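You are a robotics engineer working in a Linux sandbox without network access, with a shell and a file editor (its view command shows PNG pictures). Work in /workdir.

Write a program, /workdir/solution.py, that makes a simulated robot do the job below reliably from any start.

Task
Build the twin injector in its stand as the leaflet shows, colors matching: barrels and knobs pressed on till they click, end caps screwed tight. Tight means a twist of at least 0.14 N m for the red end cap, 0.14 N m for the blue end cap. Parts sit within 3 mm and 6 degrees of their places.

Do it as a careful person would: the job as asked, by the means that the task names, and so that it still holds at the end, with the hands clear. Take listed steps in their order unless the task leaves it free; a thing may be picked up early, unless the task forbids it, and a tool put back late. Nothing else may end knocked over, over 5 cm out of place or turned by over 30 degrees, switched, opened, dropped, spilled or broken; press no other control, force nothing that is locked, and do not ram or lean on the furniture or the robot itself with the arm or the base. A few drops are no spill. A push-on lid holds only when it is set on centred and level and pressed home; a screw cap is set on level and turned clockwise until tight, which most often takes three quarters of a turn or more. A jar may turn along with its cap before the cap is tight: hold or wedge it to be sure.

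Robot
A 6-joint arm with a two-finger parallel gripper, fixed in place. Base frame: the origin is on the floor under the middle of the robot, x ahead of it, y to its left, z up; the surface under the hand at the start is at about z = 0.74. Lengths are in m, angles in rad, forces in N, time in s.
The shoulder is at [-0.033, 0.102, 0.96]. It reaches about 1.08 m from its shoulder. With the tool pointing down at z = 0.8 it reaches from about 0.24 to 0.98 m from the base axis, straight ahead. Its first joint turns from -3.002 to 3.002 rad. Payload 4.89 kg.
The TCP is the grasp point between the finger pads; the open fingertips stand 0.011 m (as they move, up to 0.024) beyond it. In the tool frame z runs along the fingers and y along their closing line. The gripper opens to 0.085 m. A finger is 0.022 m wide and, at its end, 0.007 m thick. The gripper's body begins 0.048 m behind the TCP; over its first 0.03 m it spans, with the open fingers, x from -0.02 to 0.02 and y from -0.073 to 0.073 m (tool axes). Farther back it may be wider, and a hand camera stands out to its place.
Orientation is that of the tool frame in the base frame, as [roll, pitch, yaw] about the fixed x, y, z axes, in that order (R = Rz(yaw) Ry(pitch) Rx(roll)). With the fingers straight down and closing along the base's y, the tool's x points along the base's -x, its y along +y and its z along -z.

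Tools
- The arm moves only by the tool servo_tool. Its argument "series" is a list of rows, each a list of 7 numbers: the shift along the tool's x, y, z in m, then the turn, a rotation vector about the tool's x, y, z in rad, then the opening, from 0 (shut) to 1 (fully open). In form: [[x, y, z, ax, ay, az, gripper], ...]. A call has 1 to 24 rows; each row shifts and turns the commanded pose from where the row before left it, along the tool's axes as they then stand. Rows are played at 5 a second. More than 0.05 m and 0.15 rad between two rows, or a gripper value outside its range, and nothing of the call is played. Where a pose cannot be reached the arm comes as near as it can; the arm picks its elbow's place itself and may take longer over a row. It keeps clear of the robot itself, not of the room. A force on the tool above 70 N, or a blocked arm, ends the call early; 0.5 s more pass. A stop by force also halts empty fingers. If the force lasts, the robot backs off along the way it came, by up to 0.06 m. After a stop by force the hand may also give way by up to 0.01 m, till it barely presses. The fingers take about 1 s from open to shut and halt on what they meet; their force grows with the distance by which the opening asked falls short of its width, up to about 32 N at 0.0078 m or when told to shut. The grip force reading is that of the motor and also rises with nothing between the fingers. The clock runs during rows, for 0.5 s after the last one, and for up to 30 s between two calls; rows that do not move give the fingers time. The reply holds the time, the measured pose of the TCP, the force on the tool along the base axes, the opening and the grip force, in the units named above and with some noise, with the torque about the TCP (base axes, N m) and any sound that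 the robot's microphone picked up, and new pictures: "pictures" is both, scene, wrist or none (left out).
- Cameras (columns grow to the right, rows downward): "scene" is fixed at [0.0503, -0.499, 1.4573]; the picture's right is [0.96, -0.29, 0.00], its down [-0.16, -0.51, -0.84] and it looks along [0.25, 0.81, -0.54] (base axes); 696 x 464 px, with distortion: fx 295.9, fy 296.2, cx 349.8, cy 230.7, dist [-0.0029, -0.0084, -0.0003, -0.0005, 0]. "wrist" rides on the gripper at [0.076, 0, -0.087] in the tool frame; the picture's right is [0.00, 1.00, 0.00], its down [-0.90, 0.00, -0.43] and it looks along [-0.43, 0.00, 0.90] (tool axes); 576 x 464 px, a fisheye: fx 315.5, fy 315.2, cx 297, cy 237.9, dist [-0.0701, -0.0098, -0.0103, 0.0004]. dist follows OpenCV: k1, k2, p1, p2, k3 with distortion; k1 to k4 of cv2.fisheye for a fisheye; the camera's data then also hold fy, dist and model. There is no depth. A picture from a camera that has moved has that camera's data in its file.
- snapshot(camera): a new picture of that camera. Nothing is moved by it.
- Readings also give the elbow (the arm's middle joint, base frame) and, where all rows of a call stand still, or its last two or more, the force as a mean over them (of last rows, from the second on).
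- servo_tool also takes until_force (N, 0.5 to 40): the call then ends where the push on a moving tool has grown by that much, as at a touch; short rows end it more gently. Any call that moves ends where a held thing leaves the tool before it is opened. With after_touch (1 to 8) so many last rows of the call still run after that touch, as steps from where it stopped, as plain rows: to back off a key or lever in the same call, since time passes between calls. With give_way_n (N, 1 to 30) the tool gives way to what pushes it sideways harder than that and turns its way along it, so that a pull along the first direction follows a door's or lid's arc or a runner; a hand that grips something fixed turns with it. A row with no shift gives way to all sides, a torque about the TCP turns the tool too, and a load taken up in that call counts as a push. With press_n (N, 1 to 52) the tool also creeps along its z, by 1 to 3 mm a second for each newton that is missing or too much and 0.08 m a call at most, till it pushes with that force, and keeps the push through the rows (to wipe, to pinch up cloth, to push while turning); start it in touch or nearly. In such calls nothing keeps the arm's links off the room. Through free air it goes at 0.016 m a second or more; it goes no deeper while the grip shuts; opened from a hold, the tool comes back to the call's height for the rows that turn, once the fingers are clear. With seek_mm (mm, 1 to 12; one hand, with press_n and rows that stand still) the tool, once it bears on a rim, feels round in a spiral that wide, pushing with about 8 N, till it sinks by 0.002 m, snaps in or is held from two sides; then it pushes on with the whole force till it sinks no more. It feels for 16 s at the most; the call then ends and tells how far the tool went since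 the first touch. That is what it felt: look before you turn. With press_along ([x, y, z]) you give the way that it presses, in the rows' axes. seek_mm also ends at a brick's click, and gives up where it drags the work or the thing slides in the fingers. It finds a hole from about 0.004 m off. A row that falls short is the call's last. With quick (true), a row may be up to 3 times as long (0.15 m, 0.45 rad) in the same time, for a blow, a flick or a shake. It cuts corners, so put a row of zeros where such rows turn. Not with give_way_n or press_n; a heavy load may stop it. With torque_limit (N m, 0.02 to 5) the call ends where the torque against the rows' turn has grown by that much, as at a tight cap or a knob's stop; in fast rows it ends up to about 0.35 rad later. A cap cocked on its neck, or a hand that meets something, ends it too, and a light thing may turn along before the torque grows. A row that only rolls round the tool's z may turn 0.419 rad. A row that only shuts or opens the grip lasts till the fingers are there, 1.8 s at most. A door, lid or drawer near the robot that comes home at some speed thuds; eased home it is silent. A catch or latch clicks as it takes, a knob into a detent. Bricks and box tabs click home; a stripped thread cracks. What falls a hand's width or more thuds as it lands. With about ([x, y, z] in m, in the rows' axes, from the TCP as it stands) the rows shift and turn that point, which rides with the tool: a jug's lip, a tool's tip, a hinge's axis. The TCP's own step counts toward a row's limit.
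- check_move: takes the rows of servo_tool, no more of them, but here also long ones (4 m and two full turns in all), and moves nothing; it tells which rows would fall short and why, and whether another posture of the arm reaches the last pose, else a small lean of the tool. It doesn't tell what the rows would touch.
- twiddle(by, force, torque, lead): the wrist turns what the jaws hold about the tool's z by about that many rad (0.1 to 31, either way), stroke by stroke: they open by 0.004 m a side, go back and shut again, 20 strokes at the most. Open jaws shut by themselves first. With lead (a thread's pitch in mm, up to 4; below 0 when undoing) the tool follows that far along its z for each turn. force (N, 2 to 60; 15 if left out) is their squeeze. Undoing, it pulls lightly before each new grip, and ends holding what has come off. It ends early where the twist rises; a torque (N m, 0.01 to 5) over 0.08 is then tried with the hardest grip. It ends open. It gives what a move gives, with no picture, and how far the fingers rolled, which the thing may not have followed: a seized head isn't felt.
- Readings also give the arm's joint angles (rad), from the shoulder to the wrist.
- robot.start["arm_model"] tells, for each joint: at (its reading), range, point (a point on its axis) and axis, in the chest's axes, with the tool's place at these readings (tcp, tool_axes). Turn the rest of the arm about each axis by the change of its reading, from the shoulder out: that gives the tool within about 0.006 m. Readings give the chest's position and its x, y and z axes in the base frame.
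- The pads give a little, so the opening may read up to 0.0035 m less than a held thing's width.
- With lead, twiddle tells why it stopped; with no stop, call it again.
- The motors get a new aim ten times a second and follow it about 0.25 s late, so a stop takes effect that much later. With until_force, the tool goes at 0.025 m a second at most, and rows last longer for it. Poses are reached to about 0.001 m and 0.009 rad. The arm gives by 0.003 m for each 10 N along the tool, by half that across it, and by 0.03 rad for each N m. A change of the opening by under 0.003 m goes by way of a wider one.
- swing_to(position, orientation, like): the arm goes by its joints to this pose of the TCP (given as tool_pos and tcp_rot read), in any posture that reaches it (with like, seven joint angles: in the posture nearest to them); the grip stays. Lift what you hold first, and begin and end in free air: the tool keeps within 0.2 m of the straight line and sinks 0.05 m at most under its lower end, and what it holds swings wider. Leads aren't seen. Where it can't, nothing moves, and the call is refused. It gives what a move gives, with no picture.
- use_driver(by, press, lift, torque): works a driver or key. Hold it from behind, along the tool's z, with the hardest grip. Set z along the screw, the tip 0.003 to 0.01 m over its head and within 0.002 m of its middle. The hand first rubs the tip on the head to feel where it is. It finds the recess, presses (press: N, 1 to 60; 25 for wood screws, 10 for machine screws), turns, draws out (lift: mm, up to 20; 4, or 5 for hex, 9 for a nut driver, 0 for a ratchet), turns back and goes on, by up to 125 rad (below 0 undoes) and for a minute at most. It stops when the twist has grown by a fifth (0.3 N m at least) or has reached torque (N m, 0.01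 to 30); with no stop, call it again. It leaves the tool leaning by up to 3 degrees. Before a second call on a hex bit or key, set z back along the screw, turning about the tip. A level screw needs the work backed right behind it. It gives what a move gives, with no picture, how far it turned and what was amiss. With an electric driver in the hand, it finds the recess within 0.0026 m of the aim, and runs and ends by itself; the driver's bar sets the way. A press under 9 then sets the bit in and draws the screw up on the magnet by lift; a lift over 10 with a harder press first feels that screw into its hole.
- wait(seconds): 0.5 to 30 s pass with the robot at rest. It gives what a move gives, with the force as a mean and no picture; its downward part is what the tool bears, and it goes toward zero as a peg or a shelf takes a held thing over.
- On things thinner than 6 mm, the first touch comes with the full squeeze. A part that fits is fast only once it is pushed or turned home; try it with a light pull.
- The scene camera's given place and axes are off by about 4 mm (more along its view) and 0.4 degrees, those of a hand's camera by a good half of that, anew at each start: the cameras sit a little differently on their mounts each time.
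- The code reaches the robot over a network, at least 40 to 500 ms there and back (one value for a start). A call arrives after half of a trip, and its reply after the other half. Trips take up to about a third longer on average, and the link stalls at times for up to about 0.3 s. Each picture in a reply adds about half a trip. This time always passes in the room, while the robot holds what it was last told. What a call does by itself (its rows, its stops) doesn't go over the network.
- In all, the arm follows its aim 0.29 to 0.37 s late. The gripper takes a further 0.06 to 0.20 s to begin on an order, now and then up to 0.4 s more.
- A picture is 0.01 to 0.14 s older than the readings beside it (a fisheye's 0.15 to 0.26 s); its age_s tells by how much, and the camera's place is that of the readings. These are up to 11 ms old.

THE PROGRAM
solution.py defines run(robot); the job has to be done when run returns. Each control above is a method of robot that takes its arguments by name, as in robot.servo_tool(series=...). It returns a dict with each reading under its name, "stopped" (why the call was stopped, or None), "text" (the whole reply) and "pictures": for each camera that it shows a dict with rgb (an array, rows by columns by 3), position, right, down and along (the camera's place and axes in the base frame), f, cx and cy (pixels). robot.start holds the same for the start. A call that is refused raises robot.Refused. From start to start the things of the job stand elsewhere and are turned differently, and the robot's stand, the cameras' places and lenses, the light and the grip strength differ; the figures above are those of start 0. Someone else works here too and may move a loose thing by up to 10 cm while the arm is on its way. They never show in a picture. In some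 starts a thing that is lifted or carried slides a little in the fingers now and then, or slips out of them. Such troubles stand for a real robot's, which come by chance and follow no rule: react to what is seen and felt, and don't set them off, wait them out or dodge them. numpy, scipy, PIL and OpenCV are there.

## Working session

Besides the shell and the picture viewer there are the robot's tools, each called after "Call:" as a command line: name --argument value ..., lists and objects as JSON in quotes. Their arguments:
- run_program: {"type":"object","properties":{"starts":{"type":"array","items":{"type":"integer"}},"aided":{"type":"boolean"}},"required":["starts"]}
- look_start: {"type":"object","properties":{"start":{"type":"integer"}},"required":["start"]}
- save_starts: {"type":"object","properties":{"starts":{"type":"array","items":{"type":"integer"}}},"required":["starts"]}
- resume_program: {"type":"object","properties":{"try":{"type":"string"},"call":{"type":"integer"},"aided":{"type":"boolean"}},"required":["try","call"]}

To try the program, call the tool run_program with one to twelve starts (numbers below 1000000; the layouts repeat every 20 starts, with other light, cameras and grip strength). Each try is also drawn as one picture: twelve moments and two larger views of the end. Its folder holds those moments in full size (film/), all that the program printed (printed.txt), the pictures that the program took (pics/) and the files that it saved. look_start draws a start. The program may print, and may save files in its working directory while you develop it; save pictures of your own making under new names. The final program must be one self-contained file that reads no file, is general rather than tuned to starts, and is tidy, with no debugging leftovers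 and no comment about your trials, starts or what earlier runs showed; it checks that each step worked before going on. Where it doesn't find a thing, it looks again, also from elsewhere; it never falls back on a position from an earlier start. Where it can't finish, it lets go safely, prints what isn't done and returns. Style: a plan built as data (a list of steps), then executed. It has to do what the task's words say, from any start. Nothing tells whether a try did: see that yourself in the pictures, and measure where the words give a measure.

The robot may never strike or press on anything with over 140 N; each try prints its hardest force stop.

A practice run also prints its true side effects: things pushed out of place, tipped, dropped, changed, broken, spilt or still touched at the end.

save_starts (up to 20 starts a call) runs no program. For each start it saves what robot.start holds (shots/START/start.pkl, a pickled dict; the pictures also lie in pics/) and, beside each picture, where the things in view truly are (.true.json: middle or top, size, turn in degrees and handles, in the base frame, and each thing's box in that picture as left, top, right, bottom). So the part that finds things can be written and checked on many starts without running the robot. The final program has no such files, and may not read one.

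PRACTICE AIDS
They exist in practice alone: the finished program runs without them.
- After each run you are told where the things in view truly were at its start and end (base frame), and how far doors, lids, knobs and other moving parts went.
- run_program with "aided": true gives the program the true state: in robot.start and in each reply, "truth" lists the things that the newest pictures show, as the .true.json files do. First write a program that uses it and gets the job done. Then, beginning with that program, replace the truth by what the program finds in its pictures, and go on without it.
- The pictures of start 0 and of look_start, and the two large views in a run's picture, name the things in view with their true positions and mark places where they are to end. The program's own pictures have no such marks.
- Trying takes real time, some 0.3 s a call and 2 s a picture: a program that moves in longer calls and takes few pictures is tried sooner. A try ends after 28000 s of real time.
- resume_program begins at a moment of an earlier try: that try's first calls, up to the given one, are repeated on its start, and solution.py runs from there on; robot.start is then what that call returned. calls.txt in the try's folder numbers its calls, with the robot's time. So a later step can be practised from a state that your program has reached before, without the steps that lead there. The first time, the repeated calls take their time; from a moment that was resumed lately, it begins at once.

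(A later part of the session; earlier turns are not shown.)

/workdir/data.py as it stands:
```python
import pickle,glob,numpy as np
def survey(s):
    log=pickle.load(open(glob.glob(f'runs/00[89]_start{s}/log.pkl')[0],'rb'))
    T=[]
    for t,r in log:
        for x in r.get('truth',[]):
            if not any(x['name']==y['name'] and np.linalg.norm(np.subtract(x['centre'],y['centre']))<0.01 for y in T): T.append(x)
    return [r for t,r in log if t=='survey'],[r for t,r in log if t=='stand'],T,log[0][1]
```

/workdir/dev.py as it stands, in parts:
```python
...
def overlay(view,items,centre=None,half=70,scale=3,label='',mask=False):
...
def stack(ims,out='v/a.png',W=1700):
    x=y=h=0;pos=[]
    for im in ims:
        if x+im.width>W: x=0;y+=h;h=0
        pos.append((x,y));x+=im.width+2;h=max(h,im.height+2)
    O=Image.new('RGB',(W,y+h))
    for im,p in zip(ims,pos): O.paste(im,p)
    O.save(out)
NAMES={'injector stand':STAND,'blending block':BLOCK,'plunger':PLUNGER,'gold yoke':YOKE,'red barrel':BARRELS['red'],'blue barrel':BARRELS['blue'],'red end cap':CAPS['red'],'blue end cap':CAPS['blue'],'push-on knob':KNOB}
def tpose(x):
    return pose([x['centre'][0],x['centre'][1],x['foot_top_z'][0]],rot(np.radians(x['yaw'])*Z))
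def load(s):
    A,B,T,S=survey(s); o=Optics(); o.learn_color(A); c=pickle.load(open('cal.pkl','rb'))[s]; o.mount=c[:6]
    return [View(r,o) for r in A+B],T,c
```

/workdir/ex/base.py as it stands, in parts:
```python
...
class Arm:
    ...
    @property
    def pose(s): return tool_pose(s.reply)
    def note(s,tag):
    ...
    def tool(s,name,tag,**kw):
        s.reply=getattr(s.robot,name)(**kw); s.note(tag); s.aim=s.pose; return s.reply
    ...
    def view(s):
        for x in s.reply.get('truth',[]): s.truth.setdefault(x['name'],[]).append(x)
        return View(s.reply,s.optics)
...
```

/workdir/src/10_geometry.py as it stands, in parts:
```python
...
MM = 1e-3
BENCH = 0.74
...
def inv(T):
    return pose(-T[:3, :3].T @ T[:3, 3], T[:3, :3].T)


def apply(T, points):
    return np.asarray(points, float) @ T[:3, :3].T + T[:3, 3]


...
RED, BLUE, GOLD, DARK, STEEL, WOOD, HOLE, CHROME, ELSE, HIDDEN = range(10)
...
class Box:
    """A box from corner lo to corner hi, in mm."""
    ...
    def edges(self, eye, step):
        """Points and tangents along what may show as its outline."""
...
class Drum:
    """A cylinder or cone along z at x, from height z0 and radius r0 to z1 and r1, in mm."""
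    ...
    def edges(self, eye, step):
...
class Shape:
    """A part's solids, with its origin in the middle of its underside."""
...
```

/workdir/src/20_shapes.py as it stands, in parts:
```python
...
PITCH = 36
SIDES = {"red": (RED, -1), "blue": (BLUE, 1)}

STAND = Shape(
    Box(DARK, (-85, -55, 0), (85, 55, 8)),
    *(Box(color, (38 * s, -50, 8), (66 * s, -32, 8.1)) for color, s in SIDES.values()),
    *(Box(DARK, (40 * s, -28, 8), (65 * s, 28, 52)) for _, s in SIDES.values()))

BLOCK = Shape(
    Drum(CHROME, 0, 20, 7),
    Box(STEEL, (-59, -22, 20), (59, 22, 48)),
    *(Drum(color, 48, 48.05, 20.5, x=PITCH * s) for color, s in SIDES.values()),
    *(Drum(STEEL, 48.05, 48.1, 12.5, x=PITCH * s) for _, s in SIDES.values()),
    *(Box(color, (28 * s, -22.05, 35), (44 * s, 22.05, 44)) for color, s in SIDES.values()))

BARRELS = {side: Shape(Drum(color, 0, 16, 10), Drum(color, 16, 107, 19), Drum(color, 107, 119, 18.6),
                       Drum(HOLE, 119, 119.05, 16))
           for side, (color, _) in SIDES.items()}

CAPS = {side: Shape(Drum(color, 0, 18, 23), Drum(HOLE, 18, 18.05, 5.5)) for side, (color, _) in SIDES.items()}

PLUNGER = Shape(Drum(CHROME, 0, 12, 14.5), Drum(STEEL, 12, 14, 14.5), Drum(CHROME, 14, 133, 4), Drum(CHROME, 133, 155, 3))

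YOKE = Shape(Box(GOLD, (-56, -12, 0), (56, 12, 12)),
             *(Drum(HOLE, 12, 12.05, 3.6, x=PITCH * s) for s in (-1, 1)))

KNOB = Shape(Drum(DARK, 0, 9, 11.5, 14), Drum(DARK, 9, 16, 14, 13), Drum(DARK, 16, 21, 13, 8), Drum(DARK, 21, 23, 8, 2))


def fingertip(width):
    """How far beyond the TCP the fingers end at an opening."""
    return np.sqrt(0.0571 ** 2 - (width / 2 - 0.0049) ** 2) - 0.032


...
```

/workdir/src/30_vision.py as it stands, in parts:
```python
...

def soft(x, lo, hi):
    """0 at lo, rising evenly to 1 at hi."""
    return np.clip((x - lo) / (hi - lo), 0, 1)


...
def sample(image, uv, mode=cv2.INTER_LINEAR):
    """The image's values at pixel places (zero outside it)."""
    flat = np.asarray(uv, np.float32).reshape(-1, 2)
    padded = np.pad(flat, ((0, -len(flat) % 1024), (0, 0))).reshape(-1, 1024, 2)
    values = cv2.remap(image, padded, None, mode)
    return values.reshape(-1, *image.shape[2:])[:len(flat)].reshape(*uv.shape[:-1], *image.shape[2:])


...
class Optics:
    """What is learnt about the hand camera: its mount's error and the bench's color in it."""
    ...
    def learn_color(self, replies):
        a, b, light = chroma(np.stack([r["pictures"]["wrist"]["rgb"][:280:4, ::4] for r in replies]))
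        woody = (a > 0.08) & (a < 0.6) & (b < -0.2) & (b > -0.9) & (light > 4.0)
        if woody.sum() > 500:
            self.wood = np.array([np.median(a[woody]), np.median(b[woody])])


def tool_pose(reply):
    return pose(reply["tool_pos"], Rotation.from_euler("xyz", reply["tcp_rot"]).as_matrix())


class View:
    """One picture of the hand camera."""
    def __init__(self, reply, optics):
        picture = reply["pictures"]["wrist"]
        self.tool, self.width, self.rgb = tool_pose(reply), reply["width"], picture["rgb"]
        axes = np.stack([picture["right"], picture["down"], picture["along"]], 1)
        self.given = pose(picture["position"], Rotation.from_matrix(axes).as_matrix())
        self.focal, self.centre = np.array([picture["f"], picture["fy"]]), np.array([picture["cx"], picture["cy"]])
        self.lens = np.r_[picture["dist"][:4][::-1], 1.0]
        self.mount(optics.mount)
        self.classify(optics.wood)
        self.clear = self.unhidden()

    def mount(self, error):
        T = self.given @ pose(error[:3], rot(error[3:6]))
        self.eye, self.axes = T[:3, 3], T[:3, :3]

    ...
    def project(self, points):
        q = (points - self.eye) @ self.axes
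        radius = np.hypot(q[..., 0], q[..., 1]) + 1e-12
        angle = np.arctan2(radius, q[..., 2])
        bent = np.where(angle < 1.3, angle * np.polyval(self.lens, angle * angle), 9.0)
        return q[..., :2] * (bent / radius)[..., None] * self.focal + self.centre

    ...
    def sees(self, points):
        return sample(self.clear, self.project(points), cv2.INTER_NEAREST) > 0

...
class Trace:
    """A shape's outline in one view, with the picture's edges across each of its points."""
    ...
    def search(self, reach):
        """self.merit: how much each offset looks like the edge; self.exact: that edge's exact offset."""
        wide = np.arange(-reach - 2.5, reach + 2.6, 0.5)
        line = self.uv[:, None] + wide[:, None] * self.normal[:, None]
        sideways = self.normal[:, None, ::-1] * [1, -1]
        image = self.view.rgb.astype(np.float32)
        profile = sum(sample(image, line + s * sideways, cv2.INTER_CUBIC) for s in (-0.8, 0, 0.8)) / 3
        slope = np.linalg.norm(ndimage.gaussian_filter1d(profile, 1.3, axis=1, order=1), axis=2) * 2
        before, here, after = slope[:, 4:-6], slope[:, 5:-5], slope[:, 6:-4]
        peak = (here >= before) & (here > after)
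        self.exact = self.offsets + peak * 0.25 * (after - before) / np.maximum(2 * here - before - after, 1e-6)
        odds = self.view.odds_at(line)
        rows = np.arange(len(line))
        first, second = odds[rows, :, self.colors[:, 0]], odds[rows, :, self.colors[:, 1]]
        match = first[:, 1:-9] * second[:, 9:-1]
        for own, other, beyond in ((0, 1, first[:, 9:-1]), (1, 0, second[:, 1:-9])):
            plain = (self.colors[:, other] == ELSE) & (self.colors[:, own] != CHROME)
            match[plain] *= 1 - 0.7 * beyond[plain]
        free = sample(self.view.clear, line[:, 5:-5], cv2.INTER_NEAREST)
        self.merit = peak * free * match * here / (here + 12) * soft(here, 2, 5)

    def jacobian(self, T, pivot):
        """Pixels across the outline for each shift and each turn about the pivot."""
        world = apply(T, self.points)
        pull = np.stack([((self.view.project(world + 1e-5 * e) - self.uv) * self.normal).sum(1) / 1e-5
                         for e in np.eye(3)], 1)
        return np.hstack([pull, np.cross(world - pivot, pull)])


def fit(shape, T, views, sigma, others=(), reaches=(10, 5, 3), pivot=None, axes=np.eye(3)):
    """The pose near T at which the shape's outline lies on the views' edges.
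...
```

View /workdir/v/a.png

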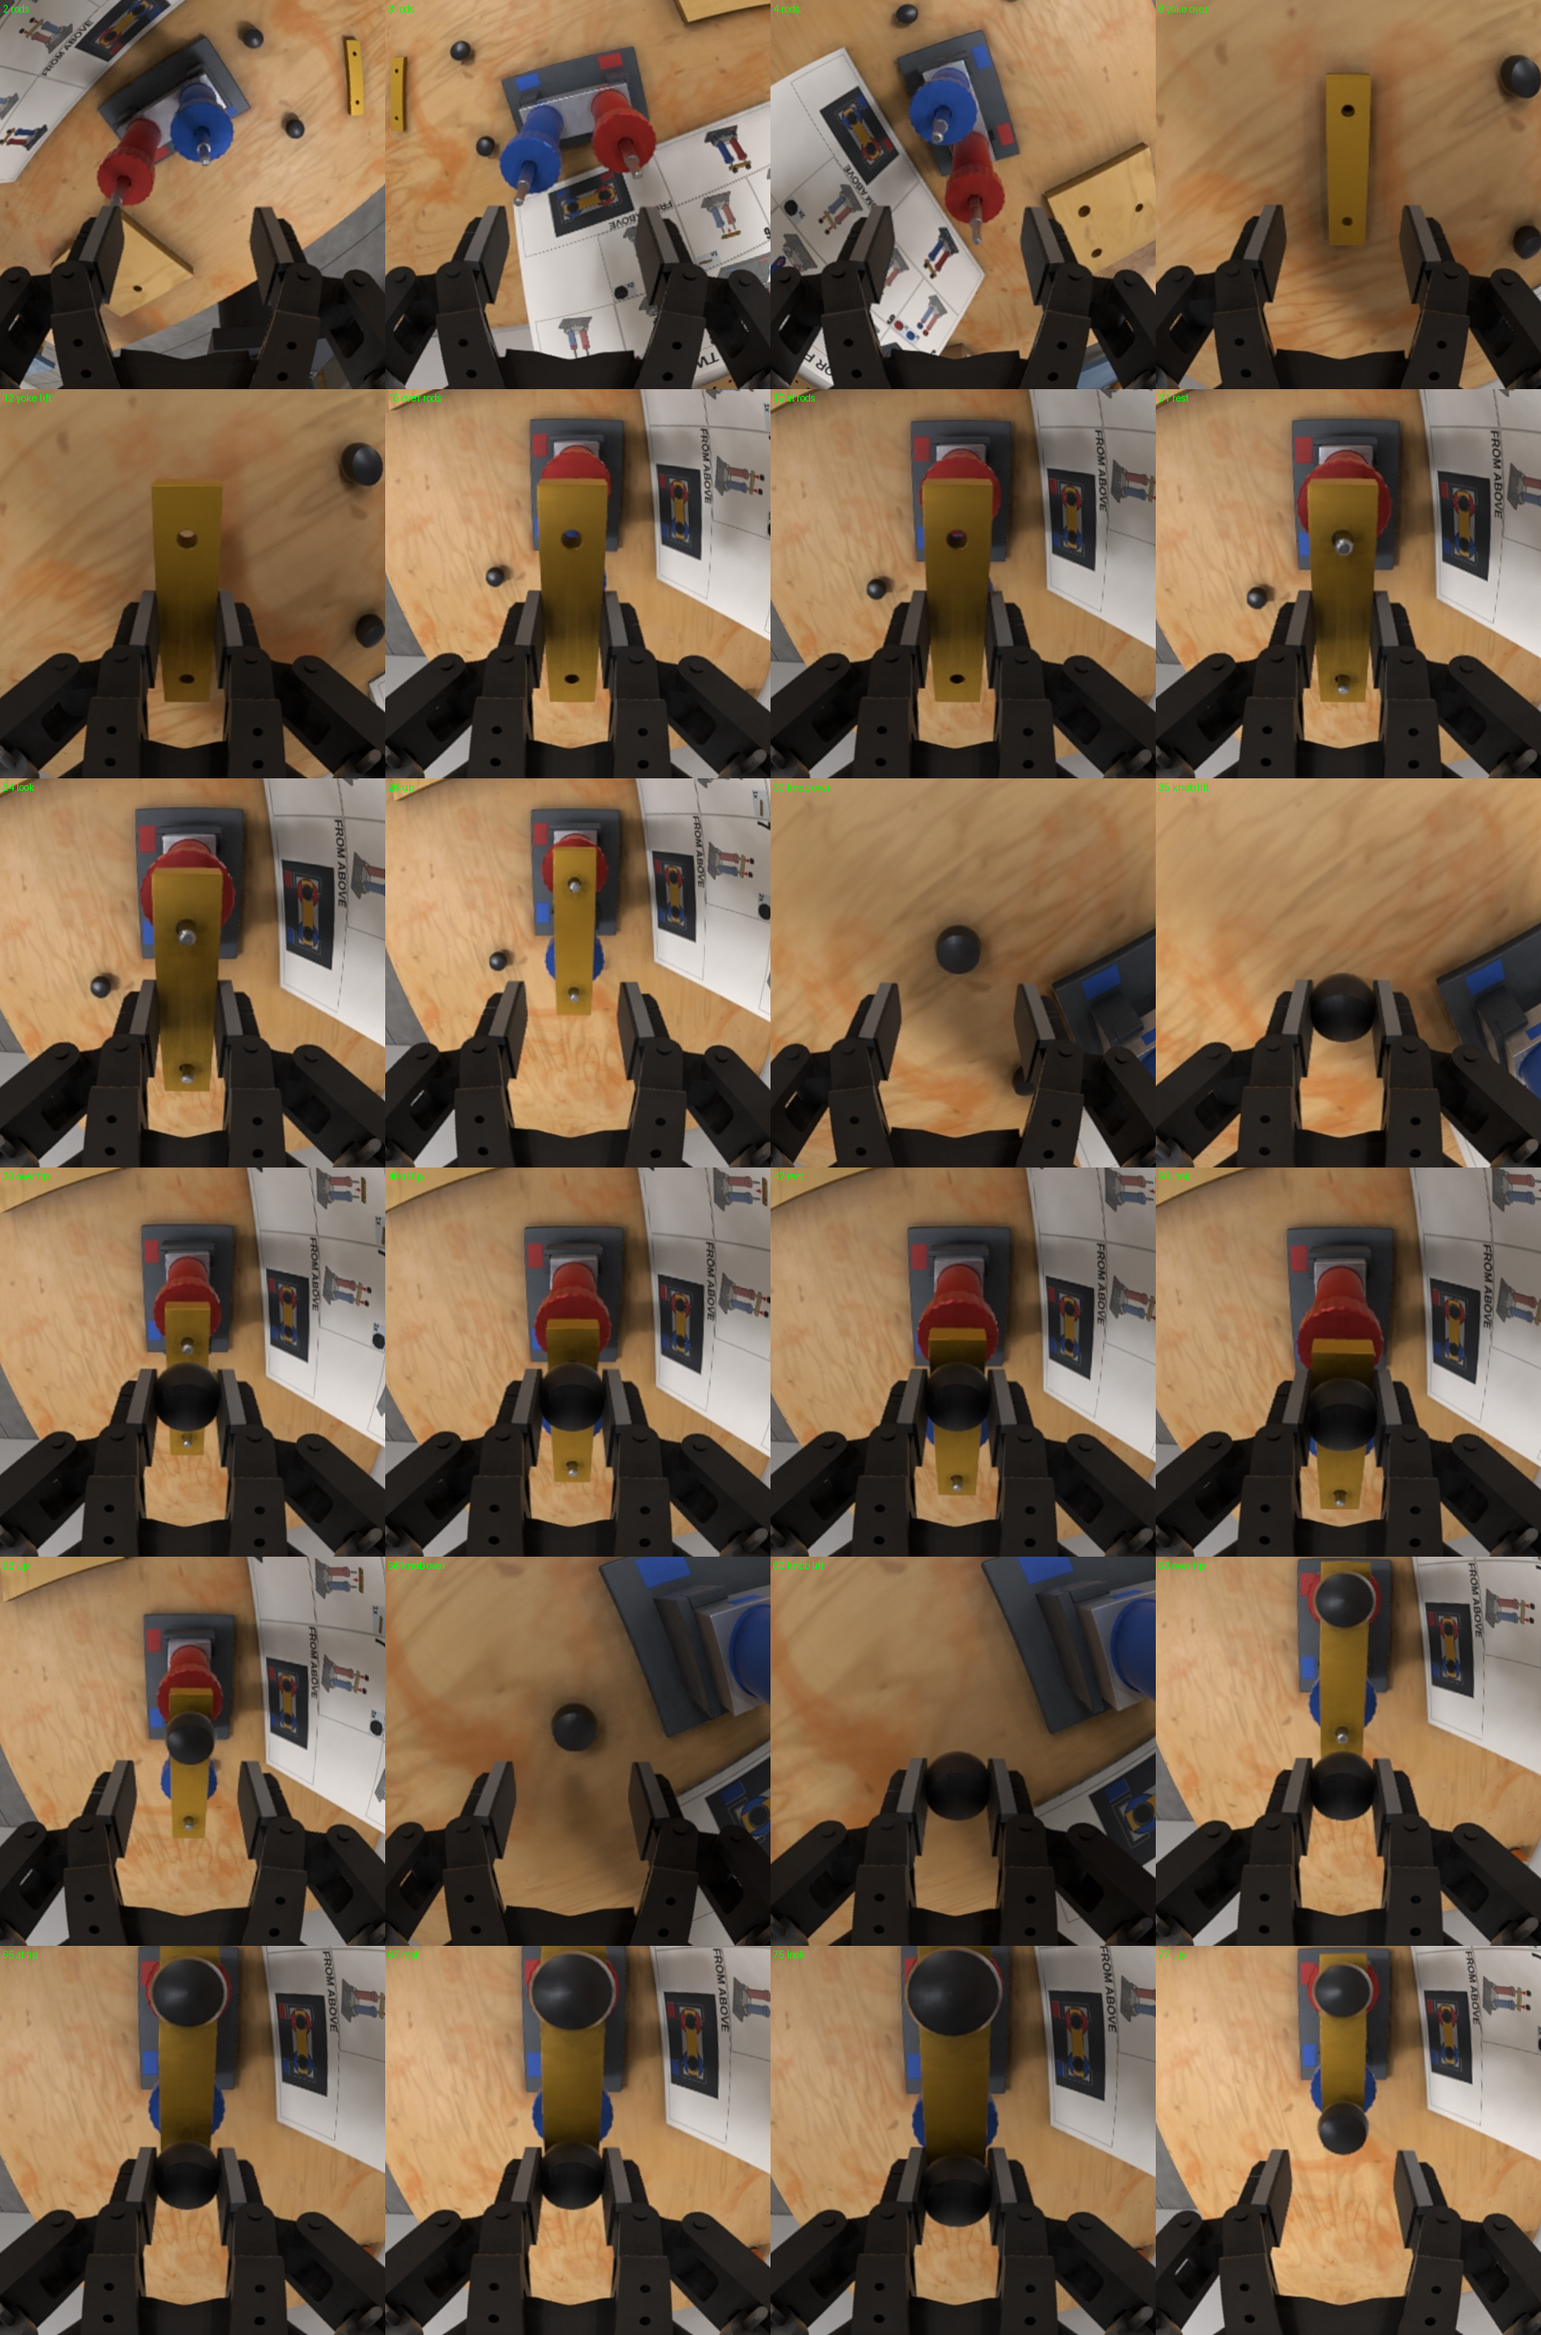

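```bash
cd /workdir
cat > t1.py <<'EOF'
from dev import *
def crop(v,p,half,size=420,label=''):
    c=v.project(np.array(p,float)); x0,y0=int(c[0]-half),int(c[1]-half)
    im=Image.fromarray((255*(v.rgb/255.)**0.7).astype(np.uint8)).crop((x0,y0,x0+2*half,y0+2*half)).resize((size,size),Image.BICUBIC); ImageDraw.Draw(im).text((2,2),label); return im
ims=[];o=Optics()
L=pickle.load(open('runs/003_start14/log.pkl','rb')); T=survey(14)[2]
for t,r in L:
    if t in('push-on knob','plunger','red barrel'):
        v=View(r,o); x=min([x for x in T if x['name']==t],key=lambda x:np.linalg.norm(v.project(np.array(x['centre']))-v.centre))
        if t=='push-on knob': ims.append(crop(v,x['centre'],45,280))
        else: ims.append(crop(v,[*x['centre'][:2],0.755],45,280))
L=pickle.load(open('runs/005_start15/log.pkl','rb'));T=survey(15)[2]
for t,r in L:
    if t in('push-on knob','blue barrel'):
        v=View(r,o); x=min([x for x in T if x['name']==t],key=lambda x:np.linalg.norm(v.project(np.array(x['centre']))-v.centre))
        ims.append(crop(v,x['centre'],45 if 'knob' in t else 130,280 if 'knob' in t else 420))
for s in (17,11,2):
    A,B,T,S=survey(s); im=Image.fromarray(S['pictures']['scene']['rgb']).crop((330,130,696,360)).resize((549,345),Image.BICUBIC); ims.append(im)
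stack(ims)
for s in range(20):
    print(s,[(x['name'][:7],x['centre'],x['size'],x['yaw']) for x in survey(s)[2] if x['name'] not in NAMES and x['name']!='barrel board'])
EOF
rm -f v/*; python3 t1.py
```

```text
0 [('seal ca', [0.474, 0.884, 0.77], [0.14, 0.09, 0.06], -45.0), ('leaflet', [0.836, 0.44, 0.873], [0.42, 0.193, 0.265], -47.0)]
1 [('leaflet', [0.818, 0.44, 0.873], [0.42, 0.193, 0.265], -44.0), ('seal ca', [0.509, 0.849, 0.77], [0.14, 0.09, 0.06], -45.0)]
2 [('seal ca', [0.615, 0.813, 0.77], [0.14, 0.09, 0.06], -45.0), ('leaflet', [0.866, 0.458, 0.873], [0.42, 0.193, 0.265], -50.0)]
3 [('seal ca', [0.509, 0.849, 0.77], [0.14, 0.09, 0.06], -45.0), ('leaflet', [0.837, 0.404, 0.873], [0.42, 0.193, 0.265], -52.0)]
4 [('seal ca', [0.58, 0.849, 0.77], [0.14, 0.09, 0.06], -45.0), ('leaflet', [0.91, 0.396, 0.873], [0.42, 0.193, 0.265], -42.0)]
5 [('leaflet', [0.809, 0.342, 0.873], [0.42, 0.193, 0.265], -44.0), ('seal ca', [0.509, 0.778, 0.77], [0.14, 0.09, 0.06], -45.0)]
6 [('leaflet', [1.0, -0.248, 0.873], [0.42, 0.193, 0.265], -135.0), ('seal gr', [0.735, -0.622, 0.767], [0.076, 0.076, 0.055], -140.0)]
7 [('leaflet', [0.788, 0.594, 0.873], [0.42, 0.193, 0.265], -49.0)]
8 [('seal ca', [0.58, 0.778, 0.77], [0.14, 0.09, 0.06], -45.0), ('leaflet', [0.956, 0.251, 0.873], [0.42, 0.193, 0.265], -51.0)]
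9 [('seal ca', [0.58, 0.778, 0.77], [0.14, 0.09, 0.06], -45.0), ('leaflet', [0.959, 0.3, 0.873], [0.42, 0.193, 0.265], -44.0)]
10 [('seal ca', [0.58, 0.849, 0.77], [0.14, 0.09, 0.06], -45.0), ('leaflet', [0.946, 0.394, 0.873], [0.42, 0.193, 0.265], -54.0)]
11 [('leaflet', [0.74, 0.406, 0.873], [0.42, 0.193, 0.265], -46.0), ('seal ca', [0.474, 0.813, 0.77], [0.14, 0.09, 0.06], -45.0)]
12 [('leaflet', [0.932, 0.482, 0.873], [0.42, 0.193, 0.265], -45.0)]
13 [('seal ca', [0.96, 0.29, 0.77], [0.14, 0.09, 0.06], -90.0), ('leaflet', [0.9, -0.262, 0.873], [0.42, 0.193, 0.265], -92.0)]
14 [('leaflet', [0.742, 0.398, 0.873], [0.42, 0.193, 0.265], -43.0), ('seal ca', [0.474, 0.813, 0.77], [0.14, 0.09, 0.06], -45.0)]
15 [('seal ca', [0.58, 0.849, 0.77], [0.14, 0.09, 0.06], -45.0), ('leaflet', [0.821, 0.515, 0.873], [0.42, 0.193, 0.265], -45.0)]
16 [('leaflet', [0.852, 0.525, 0.873], [0.42, 0.193, 0.265], -42.0)]
17 [('seal ca', [0.474, 0.813, 0.77], [0.14, 0.09, 0.06], -45.0), ('leaflet', [0.854, 0.34, 0.873], [0.42, 0.193, 0.265], -40.0)]
18 [('leaflet', [0.942, 0.477, 0.873], [0.42, 0.193, 0.265], -40.0)]
19 [('seal ca', [0.58, 0.849, 0.77], [0.14, 0.09, 0.06], -45.0), ('leaflet', [0.931, 0.276, 0.873], [0.42, 0.193, 0.265], -39.0)]
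```

View /workdir/v/a.png

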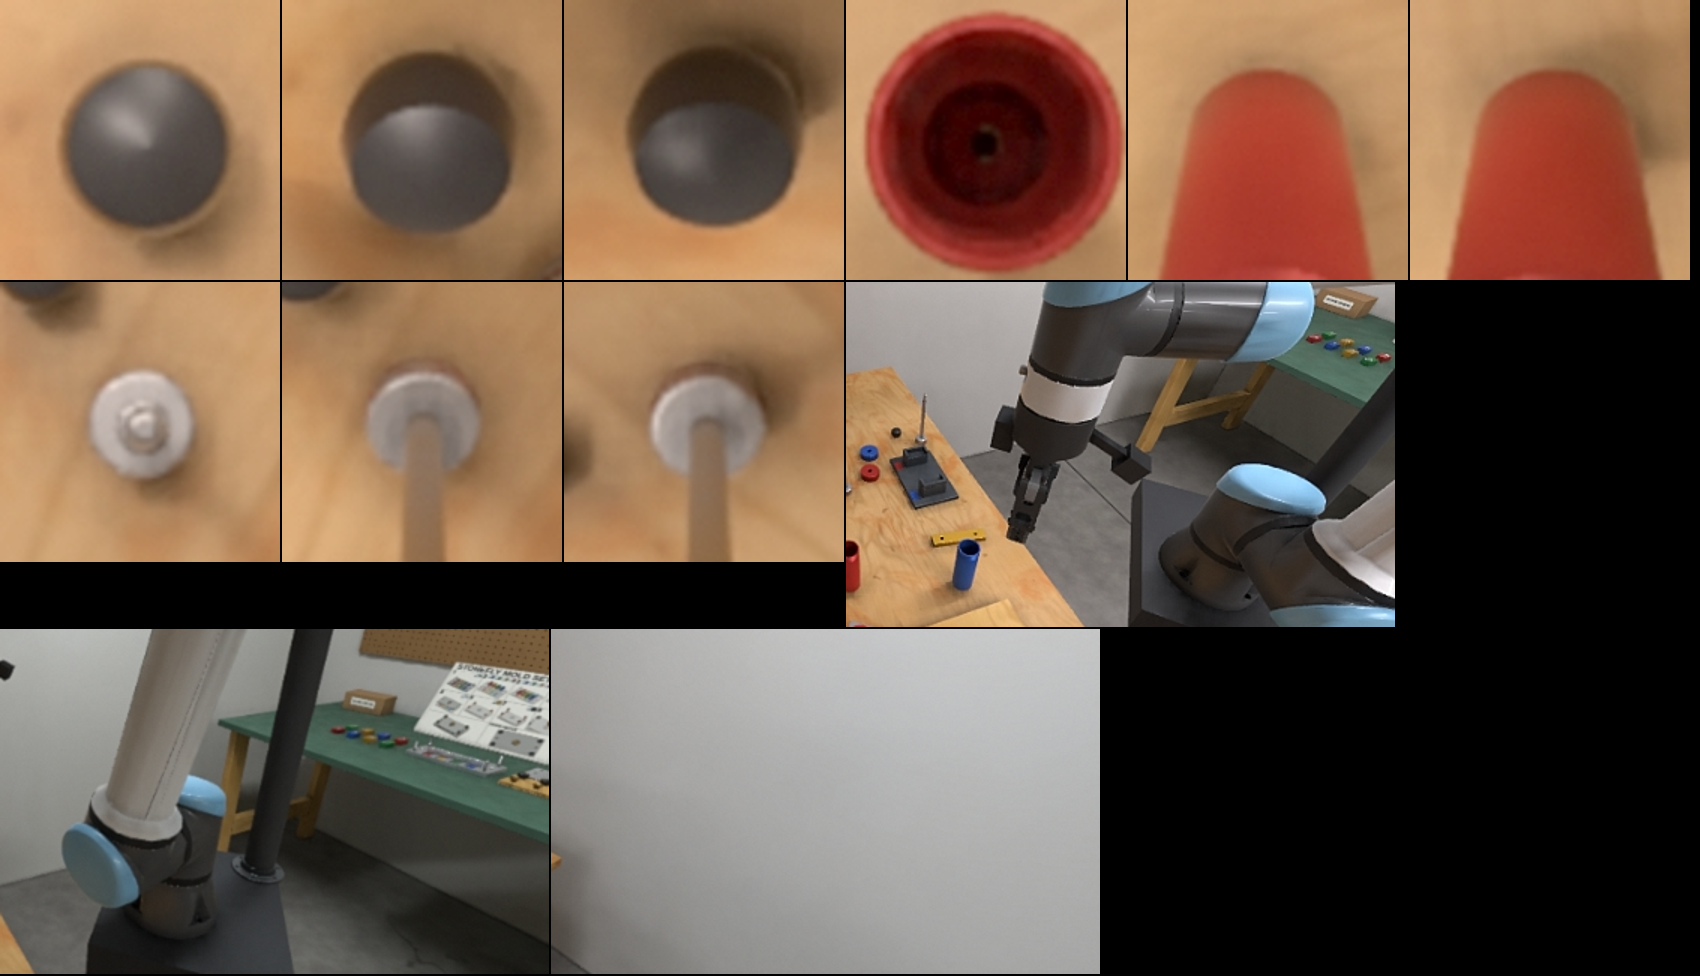

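```bash
cd /workdir && cat > t_dim.py <<'EOF'
from dev import *
from scipy.spatial import cKDTree
def stand(p): return Shape(Box(DARK,(-p[0],-p[1],0),(p[0],p[1],p[2])),*(Box(c,(p[3]*s,-p[5],p[2]),(p[4]*s,-p[6],p[2]+.1)) for c,s in SIDES.values()),*(Box(DARK,(40*s,-28,8),(65*s,28,52)) for _,s in SIDES.values()))
def block(p): return Shape(Drum(CHROME,0,20,7),Box(STEEL,(-p[0],-p[1],p[2]),(p[0],p[1],p[3])),*(Drum(c,p[3],p[3]+.05,p[4],x=PITCH*s) for c,s in SIDES.values()),*(Drum(STEEL,p[3]+.05,p[3]+.1,p[5],x=PITCH*s) for c,s in SIDES.values()),*(Box(c,(p[6]*s,-p[1]-.05,p[8]),(p[7]*s,p[1]+.05,p[9])) for c,s in SIDES.values()))
def barrel(c): return lambda p: Shape(Drum(c,0,p[0],10),Drum(c,p[0],107,p[1]),Drum(c,107,p[2],p[3]),Drum(HOLE,p[2],p[2]+.05,p[4]))
def cap(c): return lambda p: Shape(Drum(c,0,p[0],p[1],p[3]),Drum(HOLE,p[0],p[0]+.05,p[2]))
def plunger(p): return Shape(Drum(CHROME,0,p[0]-2,p[1]),Drum(STEEL,p[0]-2,p[0],p[2]),Drum(CHROME,p[0],p[3],p[4]),Drum(CHROME,p[3],p[5],p[6]))
def yoke(p): return Shape(Box(GOLD,(-p[0],-p[1],0),(p[0],p[1],p[2])),*(Drum(HOLE,p[2],p[2]+.05,p[3],x=PITCH*s) for s in(-1,1)))
def knob(p): return Shape(Drum(DARK,0,p[0],p[1],p[2]),Drum(DARK,p[0],p[3],p[2],p[4]),Drum(DARK,p[3],23.5,p[4],1))
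M={'injector stand':(stand,[85,55,10,38,66,50,32]),'blending block':(block,[59,22,20,48,20.5,12.5,28,44,35,44]),'red barrel':(barrel(RED),[16,19,119,18.6,16]),'blue barrel':(barrel(BLUE),[16,19,119,18.6,16]),
'red end cap':(cap(RED),[18,23,5.5,23]),'blue end cap':(cap(BLUE),[18,23,5.5,23]),'plunger':(plunger,[14,14.5,14.5,135,4,155,3]),'gold yoke':(yoke,[56,12,12,3.6]),'push-on knob':(knob,[10,11.5,14,20,12])}
cal=pickle.load(open('cal.pkl','rb'))
sets=[]
for s,extra in ((14,['003_start14']),(11,['012_start11','013_start11','014_start11','017_start11']),(17,[]),(8,[]),(9,[]),(13,[]),(19,[])):
    V,T,c=load(s); A=survey(s)[0];o=Optics();o.learn_color(A);o.mount=c[:6]
    E=[(t,View(r,o)) for e in extra for t,r in pickle.load(open(f'runs/{e}/log.pkl','rb')) if 'wrist' in r.get('pictures',{}) and (s==14 or t.endswith(' over') or t=='stand')]
    sets.append((s,V,E,T,c))
for name,(mk,p) in M.items():
    p=np.array(p,float); inst=[]
    for s,V,E,T,c in sets:
        for x in T:
            if x['name']==name and x['tilt']==0 and x['foot_top_z'][0]<0.7405:
                P=tpose(x); P[2,3]=BENCH+c[6]
                vs=V+[v for t,v in E if s==14 or (name.split()[-1] in t and np.linalg.norm(v.tool[:2,3]-P[:2,3])<0.05)]
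                vs=[v for v in vs if v.sees(apply(P,mk(p).middle[None]))[0] and np.linalg.norm(v.eye-P[:3,3])<0.47]
                if len(vs)>=3: inst.append([P,vs])
    for it in range(4):
        sh=mk(p); shs=[mk(p+1e-3*e) for e in np.eye(len(p))]; N=np.zeros((len(p),)*2); b=np.zeros(len(p)); sup=[]
        for I in inst:
            f=fit(sh,I[0],I[1],np.array([.005,.005,1e-6,1e-6,1e-6,.05]),reaches=(4,3) if it==0 else (3,)); I[0]=P=f.pose; sup.append(f.support)
            Js=[];rs=[];ws=[]
            for v in I[1]:
                t=Trace(sh,P,v,3,())
                if not len(t.points): continue
                eye=apply(inv(P),v.eye); step=max(2.5*np.linalg.norm(eye-sh.middle)/v.focal[0],MM); base=sh.edges(eye,step)[0]; idx=cKDTree(base).query(t.points)[1]
                cols=[]
                for q in shs:
                    e=q.edges(eye,step)[0]
                    d=e[idx] if len(e)==len(base) else t.points
                    cols.append(((v.project(apply(P,d))-t.uv)*t.normal).sum(1)/1e-3)
                lik=t.merit/(1+(t.exact/(1.5 if it<2 else .8))**2)**2; k=lik.argmax(1); r=np.arange(len(k))
                Js.append(np.c_[np.array(cols).T.clip(-9,9),t.jacobian(P,P[:3,3])[:,[0,1,5]]*1e-3]); rs.append(t.exact[r,k]); ws.append(lik[r,k])
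            J,r,w=map(np.concatenate,(Js,rs,ws)); A=J.T@(J*w[:,None])+1e-3*np.eye(J.shape[1]); g=J.T@(w*r); n=len(p)
            K=A[:n,n:]@np.linalg.inv(A[n:,n:]); N+=A[:n,:n]-K@A[n:,:n]; b+=g[:n]-K@g[n:]
        p=p+np.linalg.solve(N+2*np.eye(len(p)),b)
    print(name,len(inst),p,'sd',1/np.sqrt(np.diag(N)+1e-3),'support',np.array(sup),flush=True)
EOF
time python3 t_dim.py
```

```text
injector stand 7 [84.51 54.56 11.67 37.97 66.12 51.18 34.09] sd [0.03 0.02 0.05 0.05 0.05 0.05 0.05] support [0.81 0.97 0.82 0.91 0.86 0.95 0.95]
blending block 4 [58.7  21.75 20.35 48.03 20.23 12.88 27.54 44.49 35.18 44.35] sd [0.09 0.05 1.04 0.07 0.04 0.05 0.33 0.53 3.25 0.44] support [0.68 0.61 0.69 0.68]
red barrel 5 [ 15.24  18.68 119.1   18.67  16.25] sd [0.23 0.03 0.08 0.04 0.04] support [0.83 0.83 0.77 0.82 0.71]
blue barrel 6 [ 14.63  18.65 118.85  18.69  16.11] sd [0.35 0.04 0.09 0.04 0.05] support [0.57 0.65 0.6  0.69 0.6  0.77]
red end cap 5 [17.37 22.58  5.04 23.05] sd [0.06 0.05 0.05 0.03] support [0.86 0.89 0.98 1.   0.99]
blue end cap 4 [17.5  22.08  4.78 22.91] sd [0.1  0.13 0.08 0.05] support [0.67 0.82 0.88 0.93]
plunger 8 [ 17.13  14.42  14.46 135.48   4.3  154.31   2.9 ] sd [0.12 0.04 0.04 0.35 0.02 0.22 0.05] support [0.66 0.93 0.92 0.93 0.91 0.9  0.93 0.92]
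gold yoke 4 [55.69 11.73 12.25  3.33] sd [0.05 0.02 0.06 0.04] support [0.9  0.92 0.96 0.94]
push-on knob 9 [10.6  11.25 13.33 20.07 11.94] sd [0.71 1.34 0.07 0.1  0.05] support [0.49 0.45 0.66 0.62 0.53 0.61 0.7  0.61 0.7 ]
real	1m4.179s
user	1m1.160s
sys	0m1.851s
```

```bash
cd /workdir && python3 - <<'EOF'
s=open('src/30_vision.py').read()
s=s.replace("""        image = self.view.rgb.astype(np.float32)
        profile = sum(sample(image, line + s * sideways, cv2.INTER_CUBIC) for s in (-0.8, 0, 0.8)) / 3
        slope = np.linalg.norm(ndimage.gaussian_filter1d(profile, 1.3, axis=1, order=1), axis=2) * 2
""","""        profile = sum(sample(self.view.light, line + s * sideways, cv2.INTER_CUBIC) for s in (-0.8, 0, 0.8)) / 3
        profile *= 255 / GAMMA * (profile.mean(1, keepdims=True).clip(0) + 0.005) ** (1 / GAMMA - 1)
        slope = np.linalg.norm(ndimage.gaussian_filter1d(profile, 1.3, axis=1, order=1), axis=2) * 2
""")
s=s.replace("""        self.mount(optics.mount)
""","""        self.light = (self.rgb.astype(np.float32) / 255) ** GAMMA
        self.mount(optics.mount)
""")
s=s.replace("def soft(x, lo, hi):","GAMMA = 2.2\n\n\ndef soft(x, lo, hi):")
open('src/30_vision.py','w').write(s)
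EOF
time python3 t_dim.py
```

```text
injector stand 7 [84.74 54.81 11.66 38.33 65.76 50.79 34.51] sd [0.03 0.03 0.05 0.05 0.06 0.05 0.05] support [0.78 0.92 0.8  0.89 0.84 0.89 0.94]
blending block 4 [58.54 21.59 20.36 48.03 20.45 12.78 27.53 44.25 35.22 43.85] sd [0.09 0.05 1.06 0.07 0.03 0.05 0.34 0.55 5.31 0.47] support [0.67 0.63 0.68 0.68]
red barrel 5 [ 15.24  18.93 118.89  18.84  16.47] sd [0.24 0.03 0.07 0.04 0.04] support [0.87 0.87 0.76 0.82 0.74]
blue barrel 6 [ 15.02  18.93 118.8   18.91  16.38] sd [0.43 0.04 0.08 0.04 0.05] support [0.56 0.64 0.59 0.65 0.57 0.76]
red end cap 5 [17.48 22.82  5.52 23.2 ] sd [0.07 0.06 0.06 0.03] support [0.79 0.88 0.96 0.99 0.95]
blue end cap 4 [17.72 22.49  5.36 23.09] sd [0.1  0.18 0.08 0.05] support [0.59 0.81 0.77 0.87]
plunger 8 [ 17.33  14.35  14.29 135.49   4.42 154.29   2.98] sd [0.12 0.04 0.04 0.34 0.02 0.23 0.05] support [0.64 0.92 0.92 0.9  0.89 0.88 0.91 0.91]
gold yoke 4 [55.72 11.73 12.37  3.64] sd [0.05 0.02 0.06 0.04] support [0.84 0.88 0.93 0.89]
push-on knob 9 [10.49 11.51 13.65 20.3  12.16] sd [1.11 7.91 0.1  0.12 0.06] support [0.33 0.33 0.53 0.46 0.38 0.55 0.58 0.57 0.56]
real	1m2.735s
user	0m59.851s
sys	0m1.850s
```

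```bash
cd /workdir && python3 - <<'EOF'
s=open('src/20_shapes.py').read()
a=s.index('STAND = Shape(');b=s.index('def fingertip')
s=s[:a]+'''STAND = Shape(
    Box(DARK, (-84.8, -54.8, 0), (84.8, 54.8, 11.7)),
    *(Box(color, (38.2 * s, -50.8, 11.7), (65.8 * s, -34.5, 11.8)) for color, s in SIDES.values()),
    *(Box(DARK, (40 * s, -28, 11.7), (65 * s, 28, 52)) for _, s in SIDES.values()))

BLOCK = Shape(
    Drum(CHROME, 0, 20, 7),
    Box(STEEL, (-58.6, -21.7, 20), (58.6, 21.7, 48)),
    *(Drum(color, 48, 48.05, 20.45, x=PITCH * s) for color, s in SIDES.values()),
    *(Drum(STEEL, 48.05, 48.1, 12.8, x=PITCH * s) for _, s in SIDES.values()),
    *(Box(color, (27.7 * s, -21.75, 35), (44.3 * s, 21.75, 44)) for color, s in SIDES.values()))

BARRELS = {side: Shape(Drum(color, 0, 15, 10), Drum(color, 15, 119, 18.93), Drum(HOLE, 119, 119.05, 16.4))
           for side, (color, _) in SIDES.items()}

CAPS = {side: Shape(Drum(color, 0, 17.7, 22.75, 23.15), Drum(HOLE, 17.7, 17.75, 5.5))
        for side, (color, _) in SIDES.items()}

PLUNGER = Shape(Drum(CHROME, 0, 15.3, 14.35), Drum(STEEL, 15.3, 17.3, 14.35),
                Drum(CHROME, 17.3, 135.3, 4.45), Drum(CHROME, 135.3, 154.4, 3))

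YOKE = Shape(Box(GOLD, (-55.7, -11.75, 0), (55.7, 11.75, 12.3)),
             *(Drum(HOLE, 12.3, 12.35, 3.6, x=PITCH * s) for s in (-1, 1)))

KNOB = Shape(Drum(HOLE, 0, 10.5, 11.5, 13.7), Drum(HOLE, 10.5, 20.3, 13.7, 12.1), Drum(DARK, 20.3, 23.5, 12.1, 1))


'''+s[b:]
open('src/20_shapes.py','w').write(s)
EOF
cat > t_hand.py <<'EOF'
from dev import *
V,T,c=load(11); A=survey(11)[0];o=Optics();o.learn_color(A);o.mount=c[:6]
ims=[]
for run in ['012_start11','013_start11','014_start11','017_start11']:
    L=pickle.load(open(f'runs/{run}/log.pkl','rb'))
    for i,(t,r) in enumerate(L):
        if t.endswith(' lift'):
            name=t[:-5]; x=min([x for x in T if x['name'] in NAMES],key=lambda x:np.linalg.norm(np.subtract(x['centre'],r['tool_pos'])[:2])); sh=NAMES[x['name']]
            P=tpose(x); P[2,3]=BENCH+c[6]
            over=[View(q,o) for u,q in L[:i] if u==name+' over'][-1]
            sg=np.array([.005,.005,1e-5,1e-5,1e-5,.05])
            f1=fit(sh,P,[over],sg); f2=fit(sh,P,V+[over],sg)
            G=tool_pose(L[i-1][1]); H=inv(G)@f2.pose; v=View(r,o)
            g=fit(sh,v.tool@H,[v],np.array([.002,.001,.001,.003,.02,.003]),axes=v.tool[:3,:3],pivot=inv(H)[:3,3],reaches=(8,4,3)); H2=inv(v.tool)@g.pose
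            print(f'{name:12}','all-truth',(f2.pose[:2,3]-P[:2,3])*1e3,'over-all',(G[:3,:3].T@(f1.pose[:3,3]-f2.pose[:3,3]))[:2]*1e3,'H',H[:3,3]*1e3,H[:2,2]*1e3,'inhand',H2[:3,3]*1e3,H2[:2,2]*1e3,round(f1.support,2),round(g.support,2))
            ims.append(overlay(v,[(sh,g.pose)],centre=(297,290),half=175,scale=1.2,mask=True))
stack(ims); print(c*1e3)
EOF
rm -f v/*; python3 t_hand.py
```

```text
block        all-truth [0.35 0.44] over-all [0.   0.11] H [-0.04  0.32 39.76] [0.   4.59] inhand [ 0.38  0.31 39.21] [-4.97  4.73] 0.86 0.62
red barrel   all-truth [ 0.58 -0.01] over-all [0.29 0.28] H [-0.06 -0.34 99.26] [ 0.   -3.59] inhand [-0.47 -0.02 99.41] [11.09 -1.9 ] 0.93 0.81
blue barrel  all-truth [-0.27  0.38] over-all [0.09 0.02] H [ 0.35  0.6  99.95] [-5.   -3.59] inhand [-0.33  0.55 99.54] [14.19 -3.37] 0.79 0.24
plunger      all-truth [-0.22  0.19] over-all [-0.01  0.23] H [  0.97  -0.9  134.55] [0.   1.59] inhand [  0.86   0.31 134.22] [2.35 0.61] 0.89 0.85
plunger      all-truth [0.74 0.41] over-all [-0.01  0.17] H [ -0.08   0.12 134.86] [ 5.   -0.41] inhand [ -0.33   0.35 134.59] [4.85 3.17] 0.94 0.95
red cap      all-truth [ 0.13 -0.03] over-all [-0.06  0.15] H [ 0.39  0.   26.45] [-1.   -1.59] inhand [ 0.18  0.55 27.2 ] [-17.33  -1.69] 0.92 0.78
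blue cap     all-truth [-0.26  0.26] over-all [0.   0.18] H [-0.19 -0.03 26.66] [-2.    3.59] inhand [-0.77  0.34 27.02] [-5.39  3.47] 0.71 0.45
yoke         all-truth [-0.38  0.02] over-all [-0.09  0.05] H [-0.29  0.22 27.35] [ 2.   -5.59] inhand [-0.05  0.8  26.97] [-6.01 -5.52] 0.97 0.88
knob         all-truth [ 0.7  -0.19] over-all [-0.16  0.11] H [ 1.57 -0.4  27.05] [-4.   -1.59] inhand [ 0.03  0.47 27.32] [16.2 -1.6] 0.72 0.29
knob         all-truth [0.81 0.13] over-all [-0.04  0.2 ] H [ 1.15 -0.76 26.96] [-0.   -0.59] inhand [-0.5   0.25 26.72] [ 2.91 -0.78] 0.68 0.16
[ 1.38 -0.47  1.99 -4.43  0.53 -6.36 -0.86]
```

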